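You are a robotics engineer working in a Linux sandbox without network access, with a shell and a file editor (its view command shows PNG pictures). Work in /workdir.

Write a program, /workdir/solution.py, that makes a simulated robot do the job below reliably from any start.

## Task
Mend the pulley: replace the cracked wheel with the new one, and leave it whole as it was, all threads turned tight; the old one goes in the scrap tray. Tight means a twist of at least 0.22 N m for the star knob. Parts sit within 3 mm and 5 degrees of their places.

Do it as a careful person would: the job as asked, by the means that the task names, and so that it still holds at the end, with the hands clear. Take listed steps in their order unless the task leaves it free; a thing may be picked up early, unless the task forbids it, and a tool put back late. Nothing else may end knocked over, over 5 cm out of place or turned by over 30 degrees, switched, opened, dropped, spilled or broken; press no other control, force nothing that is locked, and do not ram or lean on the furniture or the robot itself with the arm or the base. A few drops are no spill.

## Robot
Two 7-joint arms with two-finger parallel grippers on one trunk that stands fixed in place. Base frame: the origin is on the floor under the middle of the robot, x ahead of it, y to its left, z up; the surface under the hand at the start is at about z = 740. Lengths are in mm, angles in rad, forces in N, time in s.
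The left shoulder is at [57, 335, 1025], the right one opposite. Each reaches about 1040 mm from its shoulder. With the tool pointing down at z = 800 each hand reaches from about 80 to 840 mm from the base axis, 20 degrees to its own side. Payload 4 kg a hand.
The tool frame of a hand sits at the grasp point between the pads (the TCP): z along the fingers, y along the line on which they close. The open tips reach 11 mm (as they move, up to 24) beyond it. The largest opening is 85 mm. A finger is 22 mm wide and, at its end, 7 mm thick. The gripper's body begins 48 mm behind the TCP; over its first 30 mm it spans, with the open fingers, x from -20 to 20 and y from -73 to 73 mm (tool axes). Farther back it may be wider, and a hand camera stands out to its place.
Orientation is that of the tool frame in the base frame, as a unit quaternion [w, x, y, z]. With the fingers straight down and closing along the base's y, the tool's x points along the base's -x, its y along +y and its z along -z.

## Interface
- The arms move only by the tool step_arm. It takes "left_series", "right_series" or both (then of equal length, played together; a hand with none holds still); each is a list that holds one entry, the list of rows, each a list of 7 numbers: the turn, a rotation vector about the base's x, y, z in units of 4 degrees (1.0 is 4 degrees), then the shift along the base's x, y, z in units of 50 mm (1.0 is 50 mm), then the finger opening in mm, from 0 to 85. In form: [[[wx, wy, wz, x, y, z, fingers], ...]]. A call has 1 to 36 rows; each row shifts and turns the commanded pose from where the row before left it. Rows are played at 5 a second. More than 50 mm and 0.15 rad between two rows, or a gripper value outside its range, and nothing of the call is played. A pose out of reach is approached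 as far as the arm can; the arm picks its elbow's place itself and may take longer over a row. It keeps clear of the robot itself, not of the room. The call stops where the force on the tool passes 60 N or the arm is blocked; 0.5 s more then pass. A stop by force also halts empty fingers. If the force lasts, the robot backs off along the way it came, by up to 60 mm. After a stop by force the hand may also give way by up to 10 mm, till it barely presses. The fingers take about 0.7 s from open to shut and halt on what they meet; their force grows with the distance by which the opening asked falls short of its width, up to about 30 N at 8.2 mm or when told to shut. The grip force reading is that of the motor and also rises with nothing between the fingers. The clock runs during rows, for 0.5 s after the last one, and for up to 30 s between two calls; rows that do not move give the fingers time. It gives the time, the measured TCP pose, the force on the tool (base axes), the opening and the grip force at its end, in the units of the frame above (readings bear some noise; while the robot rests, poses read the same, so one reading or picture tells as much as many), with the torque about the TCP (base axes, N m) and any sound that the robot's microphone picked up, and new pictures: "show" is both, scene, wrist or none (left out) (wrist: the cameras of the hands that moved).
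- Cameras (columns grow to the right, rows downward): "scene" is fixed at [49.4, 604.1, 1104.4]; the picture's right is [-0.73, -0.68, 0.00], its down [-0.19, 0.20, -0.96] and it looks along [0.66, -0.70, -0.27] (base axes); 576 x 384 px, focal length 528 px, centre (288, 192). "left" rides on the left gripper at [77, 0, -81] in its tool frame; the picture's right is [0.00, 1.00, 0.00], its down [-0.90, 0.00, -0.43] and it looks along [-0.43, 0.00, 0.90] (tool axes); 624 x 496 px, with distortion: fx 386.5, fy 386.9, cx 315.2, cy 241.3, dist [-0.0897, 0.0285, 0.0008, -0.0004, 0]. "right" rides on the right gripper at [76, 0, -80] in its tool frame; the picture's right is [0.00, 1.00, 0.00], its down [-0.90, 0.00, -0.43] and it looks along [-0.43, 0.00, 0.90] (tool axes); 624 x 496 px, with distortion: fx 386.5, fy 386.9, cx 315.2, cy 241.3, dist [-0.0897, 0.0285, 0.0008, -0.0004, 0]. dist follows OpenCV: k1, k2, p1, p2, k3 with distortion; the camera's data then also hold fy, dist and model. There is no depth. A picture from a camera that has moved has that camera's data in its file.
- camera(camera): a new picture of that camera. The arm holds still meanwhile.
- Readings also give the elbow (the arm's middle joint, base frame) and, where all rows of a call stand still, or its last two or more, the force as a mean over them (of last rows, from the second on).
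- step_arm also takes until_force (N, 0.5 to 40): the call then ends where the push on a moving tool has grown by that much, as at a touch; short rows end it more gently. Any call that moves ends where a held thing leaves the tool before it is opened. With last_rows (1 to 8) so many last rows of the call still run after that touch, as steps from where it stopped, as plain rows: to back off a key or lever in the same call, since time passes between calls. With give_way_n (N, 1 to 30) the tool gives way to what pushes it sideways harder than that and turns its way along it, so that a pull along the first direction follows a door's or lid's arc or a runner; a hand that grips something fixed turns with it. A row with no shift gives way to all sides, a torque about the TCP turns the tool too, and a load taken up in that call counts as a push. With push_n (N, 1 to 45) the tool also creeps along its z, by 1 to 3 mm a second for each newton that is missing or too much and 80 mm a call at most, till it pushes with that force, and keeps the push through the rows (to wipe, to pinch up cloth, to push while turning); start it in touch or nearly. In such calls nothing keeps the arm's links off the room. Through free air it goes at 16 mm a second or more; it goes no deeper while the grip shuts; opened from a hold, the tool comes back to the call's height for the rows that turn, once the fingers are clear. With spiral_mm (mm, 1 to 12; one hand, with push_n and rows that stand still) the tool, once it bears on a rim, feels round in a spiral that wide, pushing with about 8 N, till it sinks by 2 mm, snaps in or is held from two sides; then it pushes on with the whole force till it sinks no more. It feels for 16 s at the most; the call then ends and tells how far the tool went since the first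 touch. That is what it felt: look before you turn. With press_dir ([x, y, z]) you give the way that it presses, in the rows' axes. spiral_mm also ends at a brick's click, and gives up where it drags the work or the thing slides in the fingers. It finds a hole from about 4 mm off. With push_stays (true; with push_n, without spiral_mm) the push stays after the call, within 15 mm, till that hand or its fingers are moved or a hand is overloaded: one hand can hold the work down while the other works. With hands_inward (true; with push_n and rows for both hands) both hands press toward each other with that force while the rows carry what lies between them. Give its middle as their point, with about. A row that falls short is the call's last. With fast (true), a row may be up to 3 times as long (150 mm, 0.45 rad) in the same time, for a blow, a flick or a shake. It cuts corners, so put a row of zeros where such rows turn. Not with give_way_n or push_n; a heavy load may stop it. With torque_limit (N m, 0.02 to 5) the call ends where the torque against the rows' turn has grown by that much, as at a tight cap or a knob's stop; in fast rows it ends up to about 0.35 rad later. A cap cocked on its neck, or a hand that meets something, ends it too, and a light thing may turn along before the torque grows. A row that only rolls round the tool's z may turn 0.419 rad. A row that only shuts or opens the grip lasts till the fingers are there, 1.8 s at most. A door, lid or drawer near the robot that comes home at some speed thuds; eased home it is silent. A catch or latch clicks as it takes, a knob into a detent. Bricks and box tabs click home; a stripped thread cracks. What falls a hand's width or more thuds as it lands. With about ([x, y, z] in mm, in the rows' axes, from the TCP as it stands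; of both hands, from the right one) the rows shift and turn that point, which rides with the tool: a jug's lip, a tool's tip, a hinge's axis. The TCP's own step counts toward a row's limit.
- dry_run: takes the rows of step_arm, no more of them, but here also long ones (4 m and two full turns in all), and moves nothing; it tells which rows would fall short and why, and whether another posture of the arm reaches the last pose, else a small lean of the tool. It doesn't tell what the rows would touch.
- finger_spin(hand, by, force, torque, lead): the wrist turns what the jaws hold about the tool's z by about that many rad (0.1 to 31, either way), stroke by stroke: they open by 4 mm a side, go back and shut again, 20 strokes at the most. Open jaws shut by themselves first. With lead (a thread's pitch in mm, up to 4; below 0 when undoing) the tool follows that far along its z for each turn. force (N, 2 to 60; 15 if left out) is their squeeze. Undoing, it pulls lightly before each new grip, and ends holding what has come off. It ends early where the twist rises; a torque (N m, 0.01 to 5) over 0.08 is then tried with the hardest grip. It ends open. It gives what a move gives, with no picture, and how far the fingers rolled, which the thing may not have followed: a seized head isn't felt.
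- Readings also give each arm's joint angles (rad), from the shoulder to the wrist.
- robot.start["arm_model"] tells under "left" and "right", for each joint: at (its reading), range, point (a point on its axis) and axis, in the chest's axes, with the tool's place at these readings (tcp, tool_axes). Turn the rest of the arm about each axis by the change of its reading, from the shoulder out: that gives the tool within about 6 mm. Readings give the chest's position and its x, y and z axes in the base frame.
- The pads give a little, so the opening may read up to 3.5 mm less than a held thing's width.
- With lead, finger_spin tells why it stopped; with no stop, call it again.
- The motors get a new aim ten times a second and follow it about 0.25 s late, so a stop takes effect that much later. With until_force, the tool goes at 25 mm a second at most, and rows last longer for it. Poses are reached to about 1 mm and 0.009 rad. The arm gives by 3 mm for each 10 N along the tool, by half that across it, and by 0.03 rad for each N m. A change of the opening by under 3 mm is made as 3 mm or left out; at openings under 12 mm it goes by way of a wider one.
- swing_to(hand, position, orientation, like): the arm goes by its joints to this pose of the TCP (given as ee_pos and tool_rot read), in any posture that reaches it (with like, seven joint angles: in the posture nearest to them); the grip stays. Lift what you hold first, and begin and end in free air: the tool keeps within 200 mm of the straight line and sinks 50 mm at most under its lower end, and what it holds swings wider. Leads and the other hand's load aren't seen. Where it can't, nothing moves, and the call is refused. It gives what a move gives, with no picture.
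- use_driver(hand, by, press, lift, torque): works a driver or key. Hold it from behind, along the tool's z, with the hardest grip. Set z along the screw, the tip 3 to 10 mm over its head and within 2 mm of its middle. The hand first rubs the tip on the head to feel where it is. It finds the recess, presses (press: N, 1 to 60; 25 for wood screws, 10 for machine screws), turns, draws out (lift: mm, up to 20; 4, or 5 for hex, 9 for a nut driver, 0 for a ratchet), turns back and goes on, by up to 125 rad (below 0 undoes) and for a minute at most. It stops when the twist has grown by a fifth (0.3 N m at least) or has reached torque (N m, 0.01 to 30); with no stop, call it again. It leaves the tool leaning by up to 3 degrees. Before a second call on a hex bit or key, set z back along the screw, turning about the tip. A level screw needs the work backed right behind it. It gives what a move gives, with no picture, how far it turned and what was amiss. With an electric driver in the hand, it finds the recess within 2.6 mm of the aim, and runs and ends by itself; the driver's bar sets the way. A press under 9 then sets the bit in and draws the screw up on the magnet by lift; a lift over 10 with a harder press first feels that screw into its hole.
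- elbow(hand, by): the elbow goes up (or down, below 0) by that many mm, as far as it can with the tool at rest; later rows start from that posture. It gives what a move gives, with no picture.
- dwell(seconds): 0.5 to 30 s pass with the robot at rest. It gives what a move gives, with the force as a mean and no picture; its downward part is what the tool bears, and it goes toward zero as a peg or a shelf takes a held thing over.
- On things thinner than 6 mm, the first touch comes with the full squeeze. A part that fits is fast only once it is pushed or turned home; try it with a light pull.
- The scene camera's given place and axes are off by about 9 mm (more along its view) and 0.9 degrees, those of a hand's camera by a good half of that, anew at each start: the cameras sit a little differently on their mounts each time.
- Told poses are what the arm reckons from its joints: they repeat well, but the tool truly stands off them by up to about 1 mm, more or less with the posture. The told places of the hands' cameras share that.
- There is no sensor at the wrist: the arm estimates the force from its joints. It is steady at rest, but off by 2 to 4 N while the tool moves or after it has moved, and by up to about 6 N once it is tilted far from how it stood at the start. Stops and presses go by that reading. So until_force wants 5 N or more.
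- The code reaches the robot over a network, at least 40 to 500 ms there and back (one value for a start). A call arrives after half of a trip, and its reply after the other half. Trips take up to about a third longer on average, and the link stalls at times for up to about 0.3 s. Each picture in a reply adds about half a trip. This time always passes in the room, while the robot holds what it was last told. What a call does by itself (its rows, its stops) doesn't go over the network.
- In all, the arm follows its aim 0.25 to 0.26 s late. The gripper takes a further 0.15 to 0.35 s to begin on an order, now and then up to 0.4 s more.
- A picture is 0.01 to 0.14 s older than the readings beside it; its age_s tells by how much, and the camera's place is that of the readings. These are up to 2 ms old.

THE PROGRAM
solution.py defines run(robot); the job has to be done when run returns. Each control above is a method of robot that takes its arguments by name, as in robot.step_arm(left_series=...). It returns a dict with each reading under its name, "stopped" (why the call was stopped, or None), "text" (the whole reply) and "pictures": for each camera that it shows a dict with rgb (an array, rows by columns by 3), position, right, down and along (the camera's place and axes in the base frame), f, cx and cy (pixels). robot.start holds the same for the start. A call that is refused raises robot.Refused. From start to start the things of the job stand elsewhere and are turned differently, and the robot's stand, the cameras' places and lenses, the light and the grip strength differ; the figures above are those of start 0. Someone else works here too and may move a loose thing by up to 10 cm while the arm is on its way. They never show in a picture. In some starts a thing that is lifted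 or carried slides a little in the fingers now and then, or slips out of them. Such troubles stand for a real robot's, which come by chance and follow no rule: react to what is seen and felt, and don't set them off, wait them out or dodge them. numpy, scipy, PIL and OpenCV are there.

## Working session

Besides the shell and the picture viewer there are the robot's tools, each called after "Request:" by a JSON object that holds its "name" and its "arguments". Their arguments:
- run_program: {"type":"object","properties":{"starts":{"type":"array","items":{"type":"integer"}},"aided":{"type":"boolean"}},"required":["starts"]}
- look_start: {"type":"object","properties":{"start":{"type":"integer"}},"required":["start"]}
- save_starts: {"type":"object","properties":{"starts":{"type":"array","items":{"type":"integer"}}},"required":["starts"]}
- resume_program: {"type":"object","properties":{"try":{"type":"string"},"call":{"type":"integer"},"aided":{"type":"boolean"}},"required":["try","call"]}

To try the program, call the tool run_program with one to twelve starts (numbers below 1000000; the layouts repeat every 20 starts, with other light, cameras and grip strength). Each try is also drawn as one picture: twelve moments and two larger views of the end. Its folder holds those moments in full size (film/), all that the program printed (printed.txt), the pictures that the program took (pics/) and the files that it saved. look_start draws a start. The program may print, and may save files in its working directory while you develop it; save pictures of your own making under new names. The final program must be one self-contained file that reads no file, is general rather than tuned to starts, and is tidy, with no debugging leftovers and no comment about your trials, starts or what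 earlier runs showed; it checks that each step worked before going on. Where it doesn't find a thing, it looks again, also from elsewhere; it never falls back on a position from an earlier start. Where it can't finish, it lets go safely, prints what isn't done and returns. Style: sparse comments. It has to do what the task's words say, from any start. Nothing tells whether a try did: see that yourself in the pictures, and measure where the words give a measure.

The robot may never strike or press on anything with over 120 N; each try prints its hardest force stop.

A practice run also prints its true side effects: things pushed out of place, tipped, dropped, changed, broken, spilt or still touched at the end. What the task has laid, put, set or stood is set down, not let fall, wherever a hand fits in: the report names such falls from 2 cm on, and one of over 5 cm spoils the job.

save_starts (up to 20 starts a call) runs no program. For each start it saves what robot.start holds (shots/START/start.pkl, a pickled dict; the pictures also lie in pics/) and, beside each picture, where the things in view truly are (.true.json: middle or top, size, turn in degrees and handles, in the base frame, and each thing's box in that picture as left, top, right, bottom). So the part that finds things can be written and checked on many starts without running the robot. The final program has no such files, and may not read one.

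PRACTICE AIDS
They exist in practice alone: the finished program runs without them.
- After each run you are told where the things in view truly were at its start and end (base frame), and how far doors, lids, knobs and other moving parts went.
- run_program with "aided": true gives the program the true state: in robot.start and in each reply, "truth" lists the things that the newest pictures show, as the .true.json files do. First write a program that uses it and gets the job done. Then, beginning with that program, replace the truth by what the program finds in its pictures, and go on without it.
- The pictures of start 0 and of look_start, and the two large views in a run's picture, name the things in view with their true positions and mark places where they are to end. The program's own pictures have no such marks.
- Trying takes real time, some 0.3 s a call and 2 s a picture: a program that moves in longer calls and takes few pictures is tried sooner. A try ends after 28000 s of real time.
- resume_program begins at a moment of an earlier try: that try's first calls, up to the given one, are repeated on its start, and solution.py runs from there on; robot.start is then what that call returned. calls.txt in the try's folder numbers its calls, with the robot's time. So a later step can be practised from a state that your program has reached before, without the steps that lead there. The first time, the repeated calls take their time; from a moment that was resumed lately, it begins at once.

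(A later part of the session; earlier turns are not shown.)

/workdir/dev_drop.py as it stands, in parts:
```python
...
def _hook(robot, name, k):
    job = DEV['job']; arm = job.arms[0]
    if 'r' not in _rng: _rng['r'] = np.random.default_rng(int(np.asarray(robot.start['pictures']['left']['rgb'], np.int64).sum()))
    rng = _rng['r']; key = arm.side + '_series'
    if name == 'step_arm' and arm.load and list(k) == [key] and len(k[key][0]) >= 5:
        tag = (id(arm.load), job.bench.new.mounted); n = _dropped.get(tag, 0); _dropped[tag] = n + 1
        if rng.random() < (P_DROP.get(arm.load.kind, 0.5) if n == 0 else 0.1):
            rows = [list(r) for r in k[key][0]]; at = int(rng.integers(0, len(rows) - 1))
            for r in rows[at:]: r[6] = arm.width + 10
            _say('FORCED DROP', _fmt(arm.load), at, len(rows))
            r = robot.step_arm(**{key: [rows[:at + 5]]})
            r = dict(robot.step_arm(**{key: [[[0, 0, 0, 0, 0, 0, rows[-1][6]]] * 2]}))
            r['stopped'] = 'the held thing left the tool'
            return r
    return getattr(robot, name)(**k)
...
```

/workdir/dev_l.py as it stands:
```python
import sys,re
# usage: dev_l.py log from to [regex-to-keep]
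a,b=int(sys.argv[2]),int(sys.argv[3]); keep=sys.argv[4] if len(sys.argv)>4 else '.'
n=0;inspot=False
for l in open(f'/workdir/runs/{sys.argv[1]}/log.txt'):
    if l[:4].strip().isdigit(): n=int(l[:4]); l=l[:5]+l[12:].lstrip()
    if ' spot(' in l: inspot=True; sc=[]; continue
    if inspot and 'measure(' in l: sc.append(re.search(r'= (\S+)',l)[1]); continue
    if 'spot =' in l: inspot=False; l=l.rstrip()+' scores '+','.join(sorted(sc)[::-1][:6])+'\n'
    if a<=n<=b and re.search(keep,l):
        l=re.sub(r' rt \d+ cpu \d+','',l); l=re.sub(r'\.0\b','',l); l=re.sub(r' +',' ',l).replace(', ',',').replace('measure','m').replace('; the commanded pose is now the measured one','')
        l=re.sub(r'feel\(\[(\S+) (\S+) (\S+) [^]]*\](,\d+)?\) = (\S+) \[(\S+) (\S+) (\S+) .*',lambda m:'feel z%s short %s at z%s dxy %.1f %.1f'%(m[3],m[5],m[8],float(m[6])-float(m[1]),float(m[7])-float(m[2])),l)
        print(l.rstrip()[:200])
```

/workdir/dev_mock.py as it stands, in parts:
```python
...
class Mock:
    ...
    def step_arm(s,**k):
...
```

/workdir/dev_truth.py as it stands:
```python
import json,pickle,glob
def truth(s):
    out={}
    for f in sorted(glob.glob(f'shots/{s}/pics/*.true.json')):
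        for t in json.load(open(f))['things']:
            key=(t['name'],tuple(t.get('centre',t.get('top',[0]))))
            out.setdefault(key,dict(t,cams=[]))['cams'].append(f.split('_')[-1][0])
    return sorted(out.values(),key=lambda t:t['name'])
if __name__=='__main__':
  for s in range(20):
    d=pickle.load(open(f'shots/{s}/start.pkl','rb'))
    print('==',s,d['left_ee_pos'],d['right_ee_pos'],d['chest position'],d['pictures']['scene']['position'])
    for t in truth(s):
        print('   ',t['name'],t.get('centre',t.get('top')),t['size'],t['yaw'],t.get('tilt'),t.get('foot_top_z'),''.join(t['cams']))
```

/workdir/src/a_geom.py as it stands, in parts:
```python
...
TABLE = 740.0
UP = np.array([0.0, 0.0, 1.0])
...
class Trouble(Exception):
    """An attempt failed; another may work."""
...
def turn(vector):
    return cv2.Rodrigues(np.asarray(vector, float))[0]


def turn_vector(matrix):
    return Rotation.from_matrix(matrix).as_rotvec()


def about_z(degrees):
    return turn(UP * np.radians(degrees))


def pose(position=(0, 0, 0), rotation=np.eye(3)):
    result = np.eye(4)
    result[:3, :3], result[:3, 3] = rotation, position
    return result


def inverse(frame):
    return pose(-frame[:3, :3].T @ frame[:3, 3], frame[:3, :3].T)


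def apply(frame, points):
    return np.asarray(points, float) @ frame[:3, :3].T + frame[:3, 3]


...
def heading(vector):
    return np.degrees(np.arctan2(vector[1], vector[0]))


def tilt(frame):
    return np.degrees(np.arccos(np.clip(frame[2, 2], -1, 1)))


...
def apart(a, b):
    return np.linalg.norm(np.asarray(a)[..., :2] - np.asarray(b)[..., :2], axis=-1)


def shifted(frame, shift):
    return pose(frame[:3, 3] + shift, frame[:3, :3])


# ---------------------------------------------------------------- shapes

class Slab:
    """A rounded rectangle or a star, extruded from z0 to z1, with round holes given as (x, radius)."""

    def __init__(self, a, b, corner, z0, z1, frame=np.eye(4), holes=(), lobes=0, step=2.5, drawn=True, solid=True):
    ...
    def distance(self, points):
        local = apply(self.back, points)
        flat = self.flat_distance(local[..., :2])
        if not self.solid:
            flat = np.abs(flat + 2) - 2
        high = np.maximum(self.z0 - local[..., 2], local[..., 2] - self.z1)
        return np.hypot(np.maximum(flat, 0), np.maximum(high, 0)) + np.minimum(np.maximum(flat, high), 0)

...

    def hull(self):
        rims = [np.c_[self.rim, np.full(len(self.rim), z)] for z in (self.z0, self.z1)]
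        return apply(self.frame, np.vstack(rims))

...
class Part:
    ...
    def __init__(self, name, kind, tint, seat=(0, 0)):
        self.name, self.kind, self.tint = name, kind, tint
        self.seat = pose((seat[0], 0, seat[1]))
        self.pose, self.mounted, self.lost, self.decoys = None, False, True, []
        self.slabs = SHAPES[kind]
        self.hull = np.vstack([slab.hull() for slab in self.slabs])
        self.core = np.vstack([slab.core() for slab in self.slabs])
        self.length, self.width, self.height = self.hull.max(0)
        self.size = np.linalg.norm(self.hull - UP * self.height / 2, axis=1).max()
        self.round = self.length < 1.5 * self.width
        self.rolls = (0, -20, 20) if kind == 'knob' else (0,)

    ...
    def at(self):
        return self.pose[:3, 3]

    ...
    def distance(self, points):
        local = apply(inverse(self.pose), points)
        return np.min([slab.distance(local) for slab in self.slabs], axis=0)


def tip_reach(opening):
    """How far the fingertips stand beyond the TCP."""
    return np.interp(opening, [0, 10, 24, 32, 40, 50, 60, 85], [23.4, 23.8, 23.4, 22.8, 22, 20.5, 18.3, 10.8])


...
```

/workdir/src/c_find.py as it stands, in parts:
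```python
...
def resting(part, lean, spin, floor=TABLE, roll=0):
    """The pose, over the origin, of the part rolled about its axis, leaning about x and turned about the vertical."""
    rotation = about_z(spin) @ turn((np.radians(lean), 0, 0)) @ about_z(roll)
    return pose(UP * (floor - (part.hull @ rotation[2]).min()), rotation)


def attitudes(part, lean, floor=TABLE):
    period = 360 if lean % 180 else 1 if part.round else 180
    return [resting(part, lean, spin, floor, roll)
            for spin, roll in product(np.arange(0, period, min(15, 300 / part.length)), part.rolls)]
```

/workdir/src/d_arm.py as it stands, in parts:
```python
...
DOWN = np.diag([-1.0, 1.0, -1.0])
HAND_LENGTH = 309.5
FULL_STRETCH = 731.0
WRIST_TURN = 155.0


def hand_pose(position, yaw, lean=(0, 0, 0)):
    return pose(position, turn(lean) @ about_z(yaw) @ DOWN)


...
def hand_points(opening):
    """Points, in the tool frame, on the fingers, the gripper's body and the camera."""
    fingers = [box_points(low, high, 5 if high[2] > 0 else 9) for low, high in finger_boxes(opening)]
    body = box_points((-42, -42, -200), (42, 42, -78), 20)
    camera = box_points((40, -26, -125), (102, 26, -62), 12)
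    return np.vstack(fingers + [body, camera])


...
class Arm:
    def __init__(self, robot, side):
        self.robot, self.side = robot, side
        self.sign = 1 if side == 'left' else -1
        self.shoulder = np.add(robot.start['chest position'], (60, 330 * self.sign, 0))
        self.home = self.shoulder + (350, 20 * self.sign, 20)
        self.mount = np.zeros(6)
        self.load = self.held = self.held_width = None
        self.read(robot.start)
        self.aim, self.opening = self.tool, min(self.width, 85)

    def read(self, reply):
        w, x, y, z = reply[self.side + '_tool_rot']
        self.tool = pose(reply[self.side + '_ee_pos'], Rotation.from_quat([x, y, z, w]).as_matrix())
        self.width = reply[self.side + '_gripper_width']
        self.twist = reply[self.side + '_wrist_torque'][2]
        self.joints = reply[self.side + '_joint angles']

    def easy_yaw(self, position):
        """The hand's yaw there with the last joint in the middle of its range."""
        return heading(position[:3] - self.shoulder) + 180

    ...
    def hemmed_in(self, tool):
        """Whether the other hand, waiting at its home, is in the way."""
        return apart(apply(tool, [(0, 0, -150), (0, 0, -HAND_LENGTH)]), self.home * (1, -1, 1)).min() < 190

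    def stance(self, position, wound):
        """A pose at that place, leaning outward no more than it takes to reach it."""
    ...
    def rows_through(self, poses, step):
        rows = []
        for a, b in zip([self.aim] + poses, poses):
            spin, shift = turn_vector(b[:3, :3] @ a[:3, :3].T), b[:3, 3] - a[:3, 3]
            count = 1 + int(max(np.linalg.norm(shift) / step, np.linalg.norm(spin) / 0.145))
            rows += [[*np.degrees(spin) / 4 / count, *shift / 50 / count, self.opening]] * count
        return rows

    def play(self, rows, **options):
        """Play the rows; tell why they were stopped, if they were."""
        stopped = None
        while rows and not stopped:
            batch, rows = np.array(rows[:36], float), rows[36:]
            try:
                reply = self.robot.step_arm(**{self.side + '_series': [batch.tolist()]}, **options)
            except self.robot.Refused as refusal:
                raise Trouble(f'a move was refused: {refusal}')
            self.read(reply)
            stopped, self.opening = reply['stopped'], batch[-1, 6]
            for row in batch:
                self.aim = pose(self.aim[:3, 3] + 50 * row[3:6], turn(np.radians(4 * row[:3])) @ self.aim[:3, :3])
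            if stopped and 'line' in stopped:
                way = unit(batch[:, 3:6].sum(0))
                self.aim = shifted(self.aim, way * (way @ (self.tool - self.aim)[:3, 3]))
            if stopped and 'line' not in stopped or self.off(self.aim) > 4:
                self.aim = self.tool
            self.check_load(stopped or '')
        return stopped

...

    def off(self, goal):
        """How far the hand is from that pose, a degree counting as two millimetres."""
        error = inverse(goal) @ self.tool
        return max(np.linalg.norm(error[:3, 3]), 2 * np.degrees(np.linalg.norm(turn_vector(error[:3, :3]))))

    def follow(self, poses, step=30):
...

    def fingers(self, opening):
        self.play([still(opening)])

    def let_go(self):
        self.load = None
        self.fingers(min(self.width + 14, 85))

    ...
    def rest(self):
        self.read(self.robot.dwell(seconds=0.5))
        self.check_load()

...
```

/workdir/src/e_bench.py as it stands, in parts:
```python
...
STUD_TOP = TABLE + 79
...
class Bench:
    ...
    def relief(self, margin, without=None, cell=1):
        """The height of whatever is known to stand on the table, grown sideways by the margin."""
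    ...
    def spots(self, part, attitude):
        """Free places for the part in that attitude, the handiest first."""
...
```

```bash
cd /workdir && for s in 20 21 22 23 24 26 27 28 30 33 35 36; do python3 dev_l.py 012_start$s 0 9999 'FORCED|spot =' | grep -A1 FORCED | grep -v '^--' | paste - - | sed 's/FORCED DROP//; s/scores \(....\).*/\1/; s/\t[0-9 ]* spot =//' | sed "s/^/$s/" | cut -c1-150; done
```

```text
20 102  <star knobA> 4 8 True [573.8 31.3 746.4 h-3.8 t45.7] TRUE [571,23,755] h-79 t47 err [ 0. 0.2 -0.3] 0.74
21 102  <star knobA> 6 8 True [592.2 109.6 739.5 h2.9 t0] TRUE [592,109,752] h-87 t0 err [ 0.2 0.6 -0.5] 0.81
21 182  <star knobB> 6 8 True [632.7 233.6 763.9 h28.4 t179.6] TRUE [633,233,752] h-62 t180 err [-0.4 0.6 -0.1] 0.71
21 362  <side plate> 8 16 True [612.1 272.5 756.9 h-80.4 t15.6] TRUE [613,273,763] h-81 t15 err [ 0.4 0.5 -0.4] 0.75
21 453  <thrust ringA> 3 9 True [604.2 29.4 739.1 h-0.8 t0] TRUE [604,29,744] h-81 t180 err [ 0.2 0.4 -0.4] 0.69
21 485  <cracked wheelA> 0 15 True [693.8 82.8 748.1 h6.3 t0] TRUE [694,82,764] h-89 t0 err [-0.2 0.8 -0.1] 0.68
21 613  <side plate> 2 16 True [551.9 317.9 741 h-93.7 t0] TRUE [552,318,748] h-94 t1 err [-0.1 -0.1 -1. ] 0.74
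21 690  <spacerA> 3 9 True [607.1 40.2 738.3 h-0.9 t0] TRUE [608,40,744] h-76 t0 err [-0.9 0.2 -1.2] 0.75
21 756  <spacerB> 1 9 True [603.9 197.5 738.3 h-5.1 t0] TRUE [604,198,744] h-88 t0 err [-0.1 -0.5 -1.2] 0.73
21 822  <hanger> 3 12 True [539.9 139.3 738.8 h-87.9 t0] TRUE [540,139,761] h-88 t0 err [-0.1 0.3 -1.2] 0.52
21 983  <star knobA> 1 12 True [601.8 110.5 739.2 h-7.8 t0] TRUE [602,110,752] h-98 t0 err [-0.2 0.5 -0.8] 0.73
211020  <star knobA> 30 36 True [915.4 182.8 747 h50.2 t45.7] TRUE [695,199,819] h-17 t0 err [226.9 -21.9 -63.6] 0.49
22 102  <star knobA> 1 8 False [462.1 -27.8 792.4 h-88 t0.3] TRUE [545,98,819] h-90 t0 err [ -82.9 -125.8 -14.6] 0.74
23 101  <star knobA> 4 8 True [573.1 24.3 738.9 h-1.8 t0] TRUE [573,24,752] h-92 t0 err [ 0.1 0.3 -1.1] 0.74
23 205  <star knobB> 2 8 True [516.7 216.8 756.2 h-97.7 t87.9] TRUE [505,218,758] h80 t90 err [-0.1 0.4 -1.4] 0.52
24 101  <star knobA> 4 8 True [537.1 -43.9 763.5 h-2.6 t179.7] TRUE [536,-44,752] h147 t180 err [ 1.2 0.1 -0.5] 0.70
24 258  <star knobB> 4 8 True [433 161 763.1 h5.1 t179.4] TRUE [433,162,752] h-145 t180 err [ 0.1 -0.9 -0.9] 0.62
24 340  <hanger> 0 11 True [596.6 40.2 802.9 h-89.8 t0] TRUE [596,40,824] h-90 t0 err [ 0.6 0.2 -0.1] 0.60
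24 443  <side plate> 7 15 True [523.4 150.1 745.2 h-77.2 t16.2] TRUE [524,150,753] h-77 t15 err [ 1. 0.5 -2. ] 0.67
24 638  <thrust ringA> 2 9 True [520.9 -15.7 738.8 h-2.3 t0] TRUE [521,-16,744] h110 t0 err [-0.1 0.3 -0.7] 0.68
24 728  <new wheelA> 10 17 False [593.8 0.8 826.3 h-11.3 t0.1] TRUE [559,20,771] h-21 t21 err [ 34.8 -19.2 71.1] 0.28
24 823  <thrust ringA> 7 9 True [595 -18.7 781.7 h-113.9 t0] TRUE [595,-19,784] h111 t0 err [0. 0.3 2.2] 0.60
26 100  <star knobA> 6 8 True [496.3 69.7 739.4 h7.8 t0] TRUE [496,70,752] h-82 t0 err [ 0.3 -0.3 -0.6] 0.81
26 181  <star knobB> 0 8 True [594.4 147.5 814.9 h1.8 t0] TRUE [594,147,828] h-88 t0 err [ 0.4 0.5 -1.1] 0.62
26 236  <hanger> 8 11 True [439.5 91.2 738.9 h-90.6 t0] TRUE [439,91,761] h-91 t0 err [ 0.5 0.2 -1.1] 0.48
26 267  <spacerB> 7 9 True [490.6 206.6 739.5 h2 t0] TRUE [491,207,744] h-92 t0 err [-0.4 -0.4 -0. ] 0.72
26 371  <cracked wheelA> 6 14 True [585.5 -80.4 739.8 h-1.7 t0] TRUE [586,-81,756] h-92 t0 err [-0.5 0.6 -0.5] 0.69
26 436  <new wheelA> 30 32 True [595.3 31.5 747.9 h-4.8 t0] TRUE [595,32,764] h-7 t0 err [ 0.3 -0.5 -0.3] 0.77
26 504  <side plate> 6 17 True [482 -32.1 769.4 h-89.6 t3.7] TRUE [482,-32,776] h-90 t3 err [-0.2 0.3 -0.6] 0.75
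27 100  <star knobA> 1 8 True [609.6 104.9 776.3 h-1.6 t48.6] TRUE [595,47,819] h-90 t0 err [ 14.2 48.9 -34.7] 0.64
27 357  <hanger> 9 11 True [438.9 -10.5 739.2 h-90.4 t0] TRUE [439,-11,761] h-90 t0 err [-0.1 0.5 -0.8] 0.50
27 388  <spacerB> 3 8 True [529.8 42.6 739.2 h-0.5 t0] TRUE [594,48,832] h-90 t0 err [-64.2 -5.4 -88.3] 0.70
27 473  <spacerA> 0 9 True [594.2 -67.6 793.9 h-105.2 t0] TRUE [594,-68,798] h-99 t0 err [0.2 0.4 0.4] 0.83
27 528  <side plate> 4 14 True [525 -48.2 739.1 h-89.6 t0] TRUE [593,-10,835] h-90 t0 err [-68. -38.2 -89.9] 0.67
28 175  <star knobB> 3 8 True [554 234.1 763.6 h26.6 t179.8] TRUE [554,234,752] h-122 t180 err [-0. 0.2 -0.4] 0.72
28 257  <hanger> 2 11 True [614.7 138.2 755 h-78.3 t105.9] TRUE [595,134,750] h-78 t106 err [-0.1 0.1 -0.8] 0.45
30 102  <star knobA> 3 8 True [454.4 32 764 h-11.1 t179.6] TRUE [454,31,752] h-41 t180 err [ 0.4 1.1 -0. ] 0.69
30 277  <hanger> 6 11 True [453.2 35.8 739.5 h-85.1 t0] TRUE [453,36,761] h-85 t0 err [ 0.2 -0.2 -0.5] 0.50
30 344  <spacerB> 0 8 True [594.7 98.3 794 h-14.7 t0] TRUE [595,98,798] h-102 t0 err [-0.3 0.3 0.5] 0.76
30 424  <side plate> 4 16 True [536.6 105.2 740.8 h-94.8 t0] TRUE [529,103,760] h-94 t39 err [ 7.6 2.2 -13.2] 0.35
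33 198  <hanger> 4 11 True [516.7 48.8 739.4 h-91.4 t0] TRUE [517,49,761] h-91 t0 err [-0.3 -0.2 -0.6] 0.51
33 265  <spacerB> 2 9 True [505.4 89.2 754.9 h-84.4 t89.7] TRUE [510,90,755] h96 t90 err [-0.1 -0.3 -0.1] 0.63
35 100  <star knobA> 0 8 True [497.5 -108.7 763.5 h26.7 t179.4] TRUE [498,-108,752] h-64 t180 err [-0.5 -0.6 -0.5] 0.65
35 233  <star knobB> 6 8 True [591.3 48.8 739.2 h16.8 t0] TRUE [592,48,752] h-13 t0 err [-0.7 0.8 -0.8] 0.81
35 265  <hanger> 4 11 True [638.4 -17.7 754.8 h-83.1 t99.7] TRUE [659,-16,752] h-84 t100 err [-0.1 0.8 -0.7] 0.51
36 102  <star knobA> 2 8 True [422.9 -17.1 739.2 h17.5 t0] TRUE [423,-17,752] h-132 t0 err [-0.1 -0.1 -0.8] 0.79
36 182  <star knobB> 5 8 True [365 24.8 763.7 h-5.8 t179.7] TRUE [365,25,752] h-96 t180 err [-0. -0.2 -0.3] 0.76
36 265  <hanger> 5 12 False [378.4 4.2 790 h-89.8 t0.2] TRUE [462,7,777] h-84 t14 err [-83.7 -2.8 34. ] 0.31
36 812  <cracked wheelA> 8 14 False [520.2 -249.8 883.2 h-132.8 t0.2] TRUE [551,-262,760] h151 t180 err [-30.9 12.2 139. ] 0.13
```

```bash
cd /workdir && python3 dev_l.py 012_start26 500 628 'FORCED|spot =|plan\(<|Trying|AUDIT| m\(<spacer' | cut -c1-160; echo; python3 dev_l.py 012_start24 860 1100 'FORCED|spot =|plan\(<|Trying|AUDIT| m\(<spacer' | head -24 | cut -c1-160
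```

```text
 500 plan(<side plate>,<frame>) = plan(left [405.1 -114.5 768.9 h-89.9 t180] w-38 -> [594.5 89.3 819.2 h-89.4 t180] w-65 True)
 504 FORCED DROP <side plate> 6 17
Trying again: the side plate slipped out of the fingers.
 519 AUDIT lost <spacerA> (#116,#117,#118,#119) [499.2 -0.2 740.1 h-93.8 t0] TRUE [499,0,744] h-89 t0 err [ 0.2 -0.2 0.6]
 519 AUDIT lost <star knobA> (#116,#117,#118,#119) [496.4 69.1 741 h7.7 t0] TRUE [495,70,752] h-82 t2 err [ 1.4 -0.9 1. ]
 519 spot = True [482 -32.1 769.4 h-89.6 t3.7] TRUE [482,-32,776] h-90 t3 err [-0.2 0.3 -0.6] scores 0.75,0.75,0.75,0.75,0.41,0.31
 537 spot = True [633.5 -186.1 752.7 h117.6 t88.9] TRUE [491,207,744] h-92 t0 err [ 138.5 -395.2 8.8] scores 0.82,0.82,0.81,0.81,0.24,0.24
 544 spot = True [607.4 -172.9 754.7 h153.2 t89.5] TRUE [491,207,744] h-92 t0 err [ 118.5 -375.9 10.8] scores 0.51,0.36,0.35,0.33,0.26,0.24
 556 spot = True [494.8 69.8 739.6 h7.8 t0] TRUE [495,70,752] h-82 t2 err [-0.2 -0.2 -0.4] scores 0.73,0.44,0.37,0.32,0.30,0.24
 562 plan(<side plate>,<frame>) = plan(right [481.9 -30.1 797.9 h90.4 t176.6] w55 -> [594.5 89.3 819.2 h90.6 t180] w52 True)
 574 plan(<side plate>,<frame>) = plan(right [481.9 -30.3 798.2 h90.2 t176.5] w55 -> [594.3 89.6 819.2 h90.3 t180] w52 True)
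Trying again: no hand can get at the spacer.
 604 spot = True [827.7 -50.4 753.5 h14.6 t89.9] TRUE [499,0,744] h-89 t0 err [327.5 -46.1 9.5] scores 0.69,0.69,0.69,0.68,0.26,0.23
 604 plan(<spacerA>,<frame>) = plan(left [822.4 -30 765.6 h-75.4 t126.1] w-50 -> [498 -3.6 768 h-119.7 t164] w-82 False)
 611 spot = True [851.7 -49.6 754.1 h18.1 t88.6] TRUE [499,0,744] h-89 t0 err [351.3 -45.3 10.2] scores 0.45,0.43,0.43,0.42,0.35,0.34
 611 plan(<spacerA>,<frame>) = plan(left [845.3 -29.9 766.7 h-71.9 t127.4] w-47 -> [498 -3.6 768 h-119.7 t164] w-82 False)
Trying again: something is in the way of the fingers.
 627 plan(<spacerA>,<frame>) = plan(left [845.3 -29.9 766.7 h-71.9 t127.4] w-47 -> [498 -3.6 768 h-119.7 t164] w-82 False)

 873 plan(<spacerA>,<frame>) = plan(left [496.5 -52.1 764.4 h-119.7 t180] w-78 -> [595.8 -18.2 818.7 h-149.4 t180] w-116 True)
 885 plan(<spacerA>,<frame>) = plan(left [496.4 -53.3 764.7 h-119.6 t180] w-78 -> [595.6 -18.2 818.4 h-149.3 t180] w-116 True)
 902 plan(<spacerB>,<frame>) = plan(left [460.9 675.4 777.5 h-88 t131] w-129 -> [505.6 146.3 771.8 h-149.3 t164] w-127 False)
 908 spot = True [492 712.9 755 h-85.5 t89.1] TRUE [498,159,744] h-77 t0 err [-10.5 553.6 11. ] scores 0.45,0.35,0.34,0.33,0.32,0.32
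Trying again: the spacer is not where it was.
 921 spot = True [468.8 932.7 750.3 h92.8 t89.9] TRUE [498,159,744] h-77 t0 err [-24.7 773.9 6.3] scores 0.47,0.47,0.46,0.46,0.46,0.45
 927 spot = True [467.7 932.5 752.3 h90.2 t78.7] TRUE [498,159,744] h-77 t0 err [-25.9 773.5 9.2] scores 0.41,0.34,0.30,0.27,0.21,0.16
 927 plan(<spacerB>,<frame>) = plan(left [476.7 927.7 772.6 h6.5 t160.9] w-50 -> [491.4 152.7 764.5 h-74.3 t134] w-52 False)
 933 spot = True [501.6 921.2 751.1 h-179.4 t86.2] TRUE [498,159,744] h-77 t0 err [ 3.6 757.7 7.4] scores 0.39,0.35,0.35,0.35,0.35,0.34
 933 plan(<spacerB>,<frame>) = plan(left [501.8 899.6 763.8 h90.6 t123.8] w38 -> [495 137.1 768.9 h-89.3 t170] w-65 False)
Trying again: something is in the way of the fingers.
 949 AUDIT lost <spacerB> (#235,#236,#237,#238) [501.6 921.2 751.1 h-179.4 t86.2] TRUE [498,159,744] h-77 t0 err [ 3.6 757.7 7.4]
 961 spot = True [427.3 838.7 747.9 h1.6 t87.8] TRUE [498,159,744] h-77 t0 err [-70.6 675.2 4.1] scores 0.40,0.39,0.39,0.38,0.38,0.38
 967 plan(<spacerB>,<frame>) = plan(left [427 840.6 770.2 h91.1 t164.3] w37 -> [491 154.1 763.4 h-74.3 t128] w-52 False)
 973 spot = True [440.9 806.5 751.8 h89.9 t87.6] TRUE [498,159,744] h-77 t0 err [-52.6 647.5 8. ] scores 0.66,0.65,0.64,0.61,0.61,0.46
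 973 plan(<spacerB>,<frame>) = plan(left [454.9 806.5 770.2 h179.9 t152.4] w130 -> [491.9 151.2 765.3 h105.7 t140] w128 False)
Trying again: something is in the way of the fingers.
 989 plan(<spacerB>,<frame>) = plan(left [454.9 806.5 770.2 h179.9 t152.4] w130 -> [491.9 151.2 765.3 h105.7 t140] w128 False)
 996 spot = True [419.2 830.3 753.7 h-179.7 t85] TRUE [498,159,744] h-77 t0 err [-78.9 675.7 10.1] scores 0.58,0.57,0.53,0.50,0.50,0.46
 996 plan(<spacerB>,<frame>) = plan(left [419.1 841.4 773.5 h90.3 t161] w35 -> [491.4 152.7 764.5 h-74.3 t134] w-52 False)
Trying again: something is in the way of the fingers.
1012 plan(<spacerB>,<frame>) = plan(left [419.1 841.4 773.5 h90.3 t161] w35 -> [491.4 152.7 764.5 h-74.3 t134] w-52 False)
1018 spot = True [442.1 785.4 750.9 h-86.6 t87.7] TRUE [498,159,744] h-77 t0 err [-51.4 626.7 7.1] scores 0.44,0.43,0.39,0.38,0.36,0.34
1018 plan(<spacerB>,<frame>) = plan(left [456.1 786.2 769.3 h-176.6 t152.3] w134 -> [491.9 151.2 765.3 h105.7 t140] w128 False)
```

```bash
cd /workdir && cat dev_spot.py dev_mock.py; sed -n '1,/def dims/p' dev_dims.py
```

```text
exec(open('dev_replay.py').read().split("if __name__")[0])
def tr(p,shots):
    ts=[t for s in shots[::-1] for t in s.truth if t['name']==NAMES.get(p.name,p.name)]
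    if not ts: return 'no truth'
    t=min(ts,key=lambda t:np.linalg.norm(p.middle-t['centre'])); return 'err %s tilt %.0f/%d'%(np.round(p.middle-t['centre'],1),tilt(p.pose),t['tilt'])
if __name__=='__main__':
 for run in sys.argv[2:]:
  for l in open(f'runs/{run}/log.txt'):
    m=re.search(r' spot\(<(.*?)([AB]?)>, \((.*?)\), \[(.*?)\], (\d+)',l)
    if not m or 's' in m[3] or not re.search(sys.argv[1],m[1]+m[3]): continue
    ns=[int(x[1:]) for x in m[3].split(',')]
    b,p,shots,tp=setup(run,m[1],m[2],ns); t=time.time(); fits=[]
    ms=b.measure
    def me(p,s): f=ms(p,s); fits.append((f,p.middle,tilt(p.pose),b.plausible(p))); return f
    b.measure=me
    r=b.spot(p,shots,np.array(m[4].split(),float),int(m[5]))
    other=[f for f in fits if np.linalg.norm(f[1]-p.middle)>5 or abs(f[2]-tilt(p.pose))>10]
    print(run,ns[0],m[1],r,'%.2f'%support(p,shots,b.scene),tr(p,shots),'others',['%.2f%s'%(f[0],'' if f[3] else 'x') for f in sorted(other,key=first)[::-1][:3]],'%.0fs'%(time.time()-t),flush=True)
exec(open('dev_v.py').read())
from dev_truth import truth
class Mock:
    class Refused(Exception): pass
    def __init__(s,n):
        s.start=pickle.load(open(f'shots/{n}/start.pkl','rb')); s.t=0; s.calls=0; s.worst=0; s.n=n; s.wound=0
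    def step_arm(s,**k):
        side='left' if 'left_series' in k else 'right'; arm=[a for a in s.job.arms if a.side==side][0]
        T=arm.tool.copy(); w=arm.width; stopped=None; s.calls+=1; s.t+=.7
        wound=-arm.sign*np.degrees(arm.joints[6])
        for r in np.array(k[side+'_series'][0]):
            assert 0<=r[6]<=85 and np.linalg.norm(r[3:6])<=1 and np.radians(4*np.linalg.norm(r[:3]))<=(0.15 if np.linalg.norm(r[3:5])>0 else .419),r
            N=pose(T[:3,3]+50*r[3:6],turn(np.radians(4*r[:3]))@T[:3,:3]); s.t+=.2
            if arm.load and 'until_force' in k and r[5]<0:
                P_=N@arm.held; low=apply(P_,arm.load.hull)[:,2].min(); b=s.job.bench
                floor=b.seat(arm.load)[2,3]+9*(arm.load.kind=='knob') if apart(P_[:,3],b.seat(arm.load)[:,3])<2 else 744 if apart(P_[:,3],b.tray.at)<20 else 740
                if low<floor: T=shifted(N,UP*(floor-low)); stopped='line'; break
            T=N; s.worst=max(s.worst,arm.stretch(T)); x=arm.wound(T); wound=x+360*round((wound-x)/360)
            if s.calls>3: s.wound=max(s.wound,abs(wound))
            w=r[6] if r[6]>0 else s.want
        if 'torque_limit' in k and s.job.above_seat(s.knob)<.01: stopped='torque'
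        x,y,z,q=Rotation.from_matrix(T[:3,:3]).as_quat()
        return {side+'_ee_pos':T[:3,3],side+'_tool_rot':[q,x,y,z],side+'_gripper_width':w,side+'_wrist_torque':[0,0,.6*(r[6]==0)],side+'_joint angles':[0]*6+[-arm.sign*np.radians(wound)],'stopped':stopped}
def make(n,verbose=False):
    T=truth(n); c=[t['centre'] for t in T if t['name']=='side plate'][0]; w=[t['centre'] for t in T if t['name']=='wheel' and t['centre'][2]<760][0]
    m=Mock(n); j=m.job=Job(m); b=j.bench
    shots=[start_shot(n,s,np.zeros(6)) for s in ('left','right')]
    b.place_pulley(pose((c[0],c[1],740),about_z(-90))); b.new.pose=pose((w[0],w[1],740)); b.tray.pose=pose((c[0]-5,c[1]-290,740)); b.new.lost=b.tray.lost=False
    pts=b.room.points(); free=(pts[...,0]>c[0]-253)&(pts[...,0]<c[0]+60)&(b.relief(12,cell=5).values<=740)&(apart(pts,(c[0]-85,c[1]+400))>40)&(np.abs(pts[...,1]-c[1])<450)
    b.room.values=ndimage.distance_transform_edt(free)*5
    Arm.look=lambda s:None; b.measure=lambda p,s:1; b.audit=lambda s:0; b.plausible=lambda p:True; b.measure_pulley=lambda s:1; j.inspect_load=lambda a:True; j.look_around=lambda:j.retire(j.arms[1]) or True
    g=j.grip
    def grip(arm,tool,width): m.want=width; g(arm,tool,width)
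    j.grip=grip; tk=j.take_knob
    def take(k,w): m.knob=k; return tk(k,w)
    j.take_knob=take; pk=j.pick
    def pick(part,p):
        if verbose: print(f'{part.name:14s}{p.arm.side:6s}',np.round(p.start[:3,3]-[c[0],c[1],0]),'w%.0f l%.0f'%(p.arm.wound(p.start),lean_of(p.start)),'->',np.round(p.end[:3,3]-[c[0],c[1],0]),'w%.0f l%.0f'%(p.arm.wound(p.end),lean_of(p.end)),'tilt %.0f>%.0f'%(tilt(part.pose),tilt(p.goal)),p.final,'t%.0f'%m.t)
        m.seq+=p.arm.side[0]+('%.0f'%lean_of(p.start) if lean_of(p.start)>1 else ''); pk(part,p)
    j.pick=pick; m.seq=''
    return m,j
if __name__=='__main__':
  for n in map(int,sys.argv[2:]):
    m,j=make(n,sys.argv[1]=='v'); t=time.time()
    try:
        for name,*f in j.steps(): j.persist(*f)
    except Defeat as e: print('FAIL',e)
    print(n,m.seq,'sim %.0f calls %d stretch %.1f wound %.0f cpu %.0f'%(m.t,m.calls,m.worst,m.wound,time.time()-t))
exec(open('dev_v.py').read())
import scipy.sparse as sp, scipy.sparse.linalg as spl
NAMES={'new wheel':'wheel','sound wheel':'wheel','frame':'pulley frame'}
def true_scene(s):
    """parts at true poses where truth agrees with belief; others as believed (flag .good)"""
    b=Bench(); out=[]
    for i,(p,(name,kind,tint,ps,mounted,lost)) in enumerate(zip(b.parts,s.d['parts'])):
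        p.pose,p.mounted,p.lost,p.good,p.idx=ps,mounted,lost,False,i
        p.belief=ps
        if lost or ps is None: continue
        out.append(p)
        if s.d['load']==i: continue
        ts=[t for t in s.truth if t['name']==NAMES.get(name,name)]
        if kind=='nest': p.good=True; continue
        if not ts: continue
        t=min(ts,key=lambda t:np.linalg.norm(p.middle-t['centre']))
        if np.linalg.norm(p.middle-t['centre'])>7 or t['tilt']>0: continue
        z=t['foot_top_z'][0]
        zs=[740,744,740+p.seat[2,3]]+([816] if kind=='knob' else [])
        z0=min(zs,key=lambda v:abs(v-z))
        if abs(z0-z)>0.5: continue
        h=heading(ps[:,0])
        if not p.round: h=t['yaw']+(90 if kind=='tray' else 0); h+=180*round((heading(ps[:,0])-h)/180)
        p.pose=pose((*t['centre'][:2],z0),about_z(h)); p.good=True
    s.bench=b
    return out
def dims(items):
```

```bash
cd /workdir && python3 - <<'E'
import glob,re,numpy as np
np.set_printoptions(precision=2,suppress=True,linewidth=200)
for d in sorted(glob.glob('runs/01[12]_*')):
    out=d[5:]
    for side in ('left','right'):
        Q=np.array([[float(x) for x in (m[1]+','+m[2]).split(',')] for l in open(d+'/raw.txt') if side in l[:22] for m in [re.search(r' q \[(.*?)\] el \[(.*?)\]',l)]])
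        out+=' | q3 %.1f %.1f q5 %.1f %.1f q6 %.1f q7 %.1f elz %.0f'%(Q[:,2].min(),Q[:,2].max(),Q[:,4].min(),Q[:,4].max(),Q[:,5].min(),abs(Q[:,6]).max(),Q[:,9].min())
    print(out)
E
```

```text
011_start11 | q3 -1.1 1.1 q5 -1.2 1.0 q6 0.7 q7 2.6 elz 1101 | q3 -1.0 -0.1 q5 0.0 1.1 q6 1.3 q7 2.8 elz 1111
011_start12 | q3 -1.1 1.2 q5 -1.0 1.0 q6 0.5 q7 2.5 elz 1136 | q3 -1.2 1.0 q5 -0.9 1.1 q6 0.4 q7 2.9 elz 1155
011_start15 | q3 -0.9 0.9 q5 -0.8 0.8 q6 0.8 q7 2.6 elz 1136 | q3 -1.0 0.9 q5 -0.9 1.0 q6 0.8 q7 2.8 elz 1136
011_start16 | q3 -1.4 1.2 q5 -1.0 1.2 q6 0.3 q7 2.5 elz 1178 | q3 -1.2 1.2 q5 -1.0 1.1 q6 0.7 q7 2.6 elz 1172
011_start17 | q3 -1.0 1.1 q5 -1.0 0.9 q6 0.6 q7 2.7 elz 1146 | q3 -0.9 0.8 q5 -0.7 0.8 q6 1.0 q7 2.9 elz 1141
011_start2 | q3 -0.5 1.1 q5 -0.6 0.3 q6 1.1 q7 2.6 elz 1309 | q3 -1.2 1.2 q5 -1.0 1.1 q6 0.8 q7 2.6 elz 1167
011_start3 | q3 -1.1 1.2 q5 -1.1 1.0 q6 0.6 q7 2.7 elz 1167 | q3 -0.8 0.1 q5 -0.0 0.7 q6 1.1 q7 2.7 elz 1139
011_start4 | q3 -1.2 1.3 q5 -1.1 1.1 q6 0.4 q7 2.6 elz 1177 | q3 -1.2 1.1 q5 -0.9 1.0 q6 1.0 q7 2.7 elz 1186
011_start5 | q3 -1.1 1.2 q5 -1.1 1.0 q6 0.5 q7 2.6 elz 1163 | q3 -0.7 0.1 q5 -0.1 0.7 q6 1.0 q7 2.7 elz 1138
011_start6 | q3 -1.3 1.4 q5 -1.1 1.1 q6 0.5 q7 2.6 elz 1189 | q3 -1.1 1.1 q5 -0.9 1.0 q6 1.0 q7 2.7 elz 1173
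011_start7 | q3 -1.2 1.1 q5 -1.0 1.1 q6 0.5 q7 2.6 elz 1164 | q3 -1.2 1.1 q5 -1.0 1.1 q6 0.8 q7 2.6 elz 1167
011_start9 | q3 -1.2 1.3 q5 -1.1 1.1 q6 0.5 q7 2.6 elz 1183 | q3 -1.2 1.1 q5 -0.9 1.1 q6 1.0 q7 2.6 elz 1183
012_start20 | q3 -1.1 1.1 q5 -0.9 1.0 q6 1.0 q7 2.5 elz 1179 | q3 -0.7 -0.1 q5 0.0 0.6 q6 1.3 q7 2.8 elz 1175
012_start21 | q3 -1.1 1.5 q5 -1.2 1.0 q6 -0.2 q7 2.6 elz 1047 | q3 -0.9 0.0 q5 -0.0 0.9 q6 1.3 q7 2.7 elz 1114
012_start22 | q3 -0.8 1.1 q5 -0.7 0.5 q6 1.0 q7 2.6 elz 1130 | q3 -1.7 1.2 q5 -1.0 1.2 q6 0.5 q7 2.8 elz 1149
012_start23 | q3 -2.1 1.2 q5 -2.6 0.9 q6 -2.1 q7 3.1 elz 1084 | q3 -0.6 -0.0 q5 0.0 0.6 q6 1.3 q7 2.8 elz 1175
012_start24 | q3 -1.2 1.3 q5 -1.1 1.0 q6 -0.4 q7 2.8 elz 1057 | q3 -1.2 1.1 q5 -0.9 1.1 q6 -1.1 q7 2.7 elz 1182
012_start26 | q3 -1.2 1.3 q5 -1.0 1.0 q6 0.6 q7 2.6 elz 1062 | q3 -1.1 1.1 q5 -0.9 1.0 q6 0.9 q7 2.6 elz 1175
012_start27 | q3 -1.1 1.3 q5 -1.1 1.0 q6 0.7 q7 2.5 elz 1128 | q3 -1.2 1.2 q5 -1.0 1.1 q6 1.1 q7 2.6 elz 1190
012_start28 | q3 -1.1 1.4 q5 -1.1 0.9 q6 0.5 q7 2.7 elz 1162 | q3 -0.6 0.0 q5 -0.0 0.6 q6 1.3 q7 2.7 elz 1172
012_start30 | q3 -1.8 1.3 q5 -1.1 1.1 q6 0.8 q7 2.7 elz 1196 | q3 -1.2 1.1 q5 -1.0 1.1 q6 -0.8 q7 2.6 elz 1184
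012_start33 | q3 -1.2 1.3 q5 -1.1 1.0 q6 0.8 q7 2.6 elz 1196 | q3 -1.2 1.1 q5 -0.9 1.1 q6 1.1 q7 2.6 elz 1181
012_start35 | q3 -1.1 1.0 q5 -0.9 1.0 q6 0.4 q7 2.7 elz 1072 | q3 -0.9 0.9 q5 -0.9 0.9 q6 0.6 q7 2.8 elz 1142
012_start36 | q3 -1.9 1.0 q5 -0.6 1.5 q6 0.2 q7 2.8 elz 1085 | q3 -1.5 1.1 q5 -1.0 1.1 q6 0.1 q7 2.7 elz 1132
```

```bash
cd /workdir && cp -r src src_012 && cat > src/f_plan.py <<'E'
# ---------------------------------------------------------------- choosing grips

# Height of the grip on the part, its width, how far the fingertips pass it, and its turns about the part's axis.
ANY, ACROSS, ALONG = range(0, 360, 15), (0, 180), (90, 270)
GRIPS = {'knob': [(17, 34.5, 8.6, ANY)],
         'wheel': [(27, 29.5, 4.5, ANY)],
         'ring': [(4.5, 25, 2.9, ANY)],
         'spacer': [(4.5, 23.5, 2.9, ANY)],
         'plate': [(8, 14, 2.6, ACROSS), (8, 44, 2.6, ALONG)],
         'hanger': [(23, 8, 14, ACROSS), (21, 38, 4, ALONG)]}
Grip = namedtuple('Grip', 'cost arm width tool')
Plan = namedtuple('Plan', 'arm width opening start end goal final')


def lean_of(tool):
    return 180 - tilt(tool)


def span(points, half_width, depth):
    """Where jaws that reach to that depth close on the points: both sides, and how far the touches are offset."""
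    held = points[(np.abs(points[:, 0]) < half_width) & (points[:, 2] < depth)]
    low, high = held[:, 1].min(), held[:, 1].max()
    a, b = held[held[:, 1] < low + 0.7, ::2], held[held[:, 1] > high - 0.7, ::2]
    return low, high, apart(a[:, None], b).min()


class Planner:
    """Finds an arm and a grip that can take a part from where it lies to a goal."""

    def __init__(self, bench, arms, part, play=PLAY):
        self.bench, self.arms, self.part, self.play = bench, arms, part, play
        self.relief = bench.relief(play / 7, part)
        self.starts = {}

    def effort(self, arm, tool):
        stretch = arm.stretch(shifted(tool, UP * max(20, STUD_TOP + 45 - tool[2, 3])))
        lean, wound = lean_of(tool), arm.wound(tool)
        if not LEAST_STRETCH < stretch < FULL_STRETCH or arm.hemmed_in(tool):
            return np.inf
        if lean > 58 or abs(wound) > WRIST_TURN - max(lean - 25, 0):
            return np.inf
        crowded = max(0, 40 - self.bench.room(apply(tool, (105, 0, -80)))) / 8 + 6 * max(tool[0, 0] - 0.2, 0)
        return lean + max(stretch - 690, 400 - stretch, 0) / 8 + crowded + abs(wound) / 100

    def gap(self, tool, width, play):
        """How far the hand, shut and open, stays above everything else."""
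        points = apply(tool, np.vstack([hand_points(round(width)), hand_points(round(width + play))]))
        return (points[:, 2] - self.relief(points)).min()

    def rated(self, arm, width, tool, cost):
        failures = sum(mismatch(tool, failed) < 25 for failed in self.part.failed_grips)
        cost += self.effort(arm, tool) + abs(arm.wound(tool) - arm.wound(arm.tool)) / 90
        return Grip(cost + 2.5 * self.arms.index(arm) + 25 * failures, arm, width, tool)

    @cached_property
    def grips(self):
        part, options = self.part, []
        upright = tilt(part.pose) < 3
        for arm, (rank, (height, width, depth, spins)) in product(self.arms, enumerate(GRIPS[part.kind])):
            zero = heading(part.pose[:3, :3].T @ (-arm.tool[:3, 0] if upright else UP)) if part.round else 0
            for spin, pitch in product(spins, range(-30, 31, 3) if upright else range(-180, 180, 6)):
                grip = pose(UP * height, about_z(zero + spin) @ DOWN @ turn((0, np.radians(pitch), 0)))
                tool = part.pose @ grip @ pose(UP * (depth - tip_reach(width)))
                if abs(tool[2, 1]) < 0.6 and tool[2, 2] < -0.5:
                    options.append(self.rated(arm, width, tool, abs(pitch) / 2 + 100 * abs(tool[2, 1]) + 40 * rank))
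        return [option for option in options if np.isfinite(option.cost)]

    @cached_property
    def rough_grips(self):
        """Grips from above across whatever sticks up, good only for getting the part out into the open."""
        part, options = self.part, []
        for arm, along, wound in product(self.arms, [0] if part.round else range(-45, 46, 15), range(-120, 121, 10)):
            tool = arm.stance(part.middle + along * part.pose[:3, 0], wound)
            skin = apply(inverse(tool) @ part.pose, np.vstack([slab.hull(7) for slab in part.slabs]))
            top = skin[np.abs(skin[:, 0]) < 11, 2].min()
            for depth in (4, 7, 11, 16, 22, 28):
                low, high, offset = span(skin, 11, top + depth)
                if high - low < 65 and np.ptp(span(skin, 13, top + depth + 2)[:2]) < high - low + 1:
                    grip = tool @ pose((0, (low + high) / 2, top + depth + 1 - tip_reach(high - low)))
                    options.append(self.rated(arm, high - low, grip, 80 * offset / (high - low) + abs(along) - depth))
        return [option for option in options if np.isfinite(option.cost)]

    def cleared(self, grip):
        """The hand's pose for the grip, raised a little if the fingertips need it; None if there is no room."""
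        gap, fingers = self.gap(grip.tool, grip.width, self.play), hand_points(round(grip.width + 7))
        for rise in np.arange(0, 2.1 + 11 * np.sin(np.radians(lean_of(grip.tool)))):
            raised = shifted(grip.tool, UP * rise)
            if gap + rise > 0.7 and self.part.distance(apply(raised, fingers)).min() > 1:
                return raised
        return None

    def usable(self, grips):
        for grip in grips:
            if id(grip) not in self.starts:
                self.starts[id(grip)] = self.cleared(grip)
            if self.starts[id(grip)] is not None:
                yield grip.arm, grip.width, self.starts[id(grip)]

    def ending(self, arm, width, start, goal, slack=0.0):
        """The easiest pose of the hand that brings the part, gripped at start, to the goal."""
        grip, ends = inverse(self.part.pose) @ start, []
        if self.part.round and tilt(goal) < tilt(self.part.pose) - 1 or self.part.round and tilt(goal) < 3:
            goal = goal @ pose(rotation=about_z(-heading(grip[:, 1])))
        flips = (0, 180) if tilt(goal) > 3 else (0,)
        for spin, flip in product(ANY if self.part.round or slack > 5 else (0,), flips):
            turned = pose(goal[:3, 3], about_z(spin) @ goal[:3, :3] @ about_z(flip))
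            end = turned @ grip
            ends.append((self.effort(arm, end) + abs(arm.wound(end) - arm.wound(start)) / 90, end, turned))
        for cost, end, turned in sorted(ends, key=first):
            if np.isfinite(cost):
                rise = max(0, 0.3 - self.gap(end, width, PLAY))
                if rise <= slack and (slack < 5 or self.bench.is_free(apply(turned, self.part.hull), self.relief)):
                    return shifted(end, UP * rise), shifted(turned, UP * rise)
        return None

    def first_plan(self, grips, goal, final, slack):
        for arm, width, start in islice(self.usable(grips), 40):
            ending = self.ending(arm, width, start, goal, slack)
            if ending:
                return Plan(arm, width, width + self.play, start, *ending, final)
        return None

    def plan(self, goal, final, slack=0.0):
        over, ranked = hand_pose((*goal[:2, 3], STUD_TOP + 45), 0), []
        stretch = {arm: np.inf if arm.hemmed_in(over) else arm.stretch(over) for arm in self.arms}
        for grip in self.grips:
            lean = abs(lean_of(inverse(self.part.pose) @ grip.tool) - tilt(goal))
            if lean < (13 if final else 56) and stretch[grip.arm] < FULL_STRETCH + 5 * lean:
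                ranked.append((grip.cost + lean ** 2 / 40 + max(stretch[grip.arm] - 690, 0) / 8, grip))
        return self.first_plan([grip for _, grip in sorted(ranked, key=first)], goal, final, slack)

    def asides(self):
        """Plans that set the part on a free place: as nearly upright as one grip can bring it, else as it lies."""
        part, now = self.part, tilt(self.part.pose)
        leans = [0] + [lean for lean in (20, 47, 65, 90, 105) if lean < now - 20]
        for slack, lean in product((3, 10), leans):
            attitude = resting(part, lean, heading(self.bench.frame.pose[:, 0]))
            for spot in islice(self.bench.spots(part, attitude), 4 if now > 20 else None):
                yield self.plan(spot, False, slack)
        for spot in self.bench.spots(part, as_it_lies(part)):
            if apart(spot[:, 3], part.at) > 25:
                yield self.first_plan(sorted(self.rough_grips, key=first), spot, False, 10)


E
python3 - <<'E'
import re
def sub(f,a,b,n=1):
    s=open('src/'+f).read(); assert s.count(a)>=1,(f,a); open('src/'+f,'w').write(s.replace(a,b) if n==0 else s.replace(a,b,n))
sub('f_plan.py',"if self.part.round and tilt(goal) < tilt(self.part.pose) - 1 or self.part.round and tilt(goal) < 3:","if self.part.round and tilt(goal) < max(3, tilt(self.part.pose) - 1):")
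sub('a_geom.py','''    def hull(self):
        rims = [np.c_[self.rim, np.full(len(self.rim), z)] for z in (self.z0, self.z1)]''','''    def hull(self, layers=2):
        rims = [np.c_[self.rim, np.full(len(self.rim), z)] for z in np.linspace(self.z0, self.z1, layers)]''')
sub('a_geom.py','''def shifted(frame, shift):
    return pose(frame[:3, 3] + shift, frame[:3, :3])
''','''def shifted(frame, shift):
    return pose(frame[:3, 3] + shift, frame[:3, :3])


def mismatch(a, b):
    """How far two poses differ, a degree counting as two millimetres."""
    error = inverse(a) @ b
    return max(np.linalg.norm(error[:3, 3]), 2 * np.degrees(np.linalg.norm(turn_vector(error[:3, :3]))))
''')
sub('a_geom.py',"self.pose, self.mounted, self.lost, self.decoys = None, False, True, []","self.pose, self.mounted, self.lost = None, False, True\n        self.decoys, self.failed_grips = [], []")
sub('d_arm.py','''    def off(self, goal):
        """How far the hand is from that pose, a degree counting as two millimetres."""
        error = inverse(goal) @ self.tool
        return max(np.linalg.norm(error[:3, 3]), 2 * np.degrees(np.linalg.norm(turn_vector(error[:3, :3]))))
''','''    def off(self, goal):
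        return mismatch(goal, self.tool)
''')
sub('d_arm.py',"FULL_STRETCH = 731.0\n","LEAST_STRETCH, FULL_STRETCH = 300.0, 731.0\n")
sub('d_arm.py',"WRIST_TURN = 155.0\n","WRIST_TURN = 155.0\nPLAY = 14.0\n")
sub('d_arm.py',"self.width + 14","self.width + PLAY")
sub('d_arm.py',"        self.aim, self.opening = self.tool, min(self.width, 85)\n","        self.aim, self.opening = self.tool, min(self.width, 85)\n        self.posture = [*self.joints[:6], 0]\n")
sub('d_arm.py','''    def fingers(self, opening):''','''    def untangle(self):
        """Go home by the joints if the forearm has turned over."""
        if abs(self.joints[4]) > 1.7:
            self.play(self.rows_through([shifted(self.tool, UP * (TABLE + 250 - self.tool[2, 3]))], 20))
            x, y, z, w = Rotation.from_matrix(self.stance(self.home, 0)[:3, :3]).as_quat().tolist()
            self.ask('swing_to', hand=self.side, position=list(self.home), orientation=[w, x, y, z], like=self.posture)
            self.aim = self.tool

    def fingers(self, opening):''')
sub('d_arm.py','''            try:
                reply = self.robot.step_arm(**{self.side + '_series': [batch.tolist()]}, **options)
            except self.robot.Refused as refusal:
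                raise Trouble(f'a move was refused: {refusal}')
            self.read(reply)
''','''            reply = self.ask('step_arm', **{self.side + '_series': [batch.tolist()]}, **options)
''')
sub('d_arm.py','''    def easy_yaw(''','''    def ask(self, control, **arguments):
        try:
            reply = getattr(self.robot, control)(**arguments)
        except self.robot.Refused as refusal:
            raise Trouble(f'a move was refused: {refusal}')
        self.read(reply)
        return reply

    def easy_yaw(''')
sub('d_arm.py',"self.read(self.robot.dwell(seconds=0.5))","self.ask('dwell', seconds=0.5)")
sub('c_find.py','''def attitudes(part, lean, floor=TABLE):
    period = 360 if lean % 180 else 1 if part.round else 180
    return [resting(part, lean, spin, floor, roll)
            for spin, roll in product(np.arange(0, period, min(15, 300 / part.length)), part.rolls)]
''','''def as_it_lies(part):
    return pose(UP * (TABLE + part.at[2] - part.points[:, 2].min()), part.pose[:3, :3])


def attitudes(part, lean, floor=TABLE):
    period = 360 if lean % 180 else 1 if part.round else 180
    rolls = (0, 45, 90, 135) if 0 < lean < 20 and not part.round else part.rolls
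    return [resting(part, lean, spin, floor, roll)
            for spin, roll in product(np.arange(0, period, min(15, 300 / part.length)), rolls)]
''')
E
```

```text
(no output)
```

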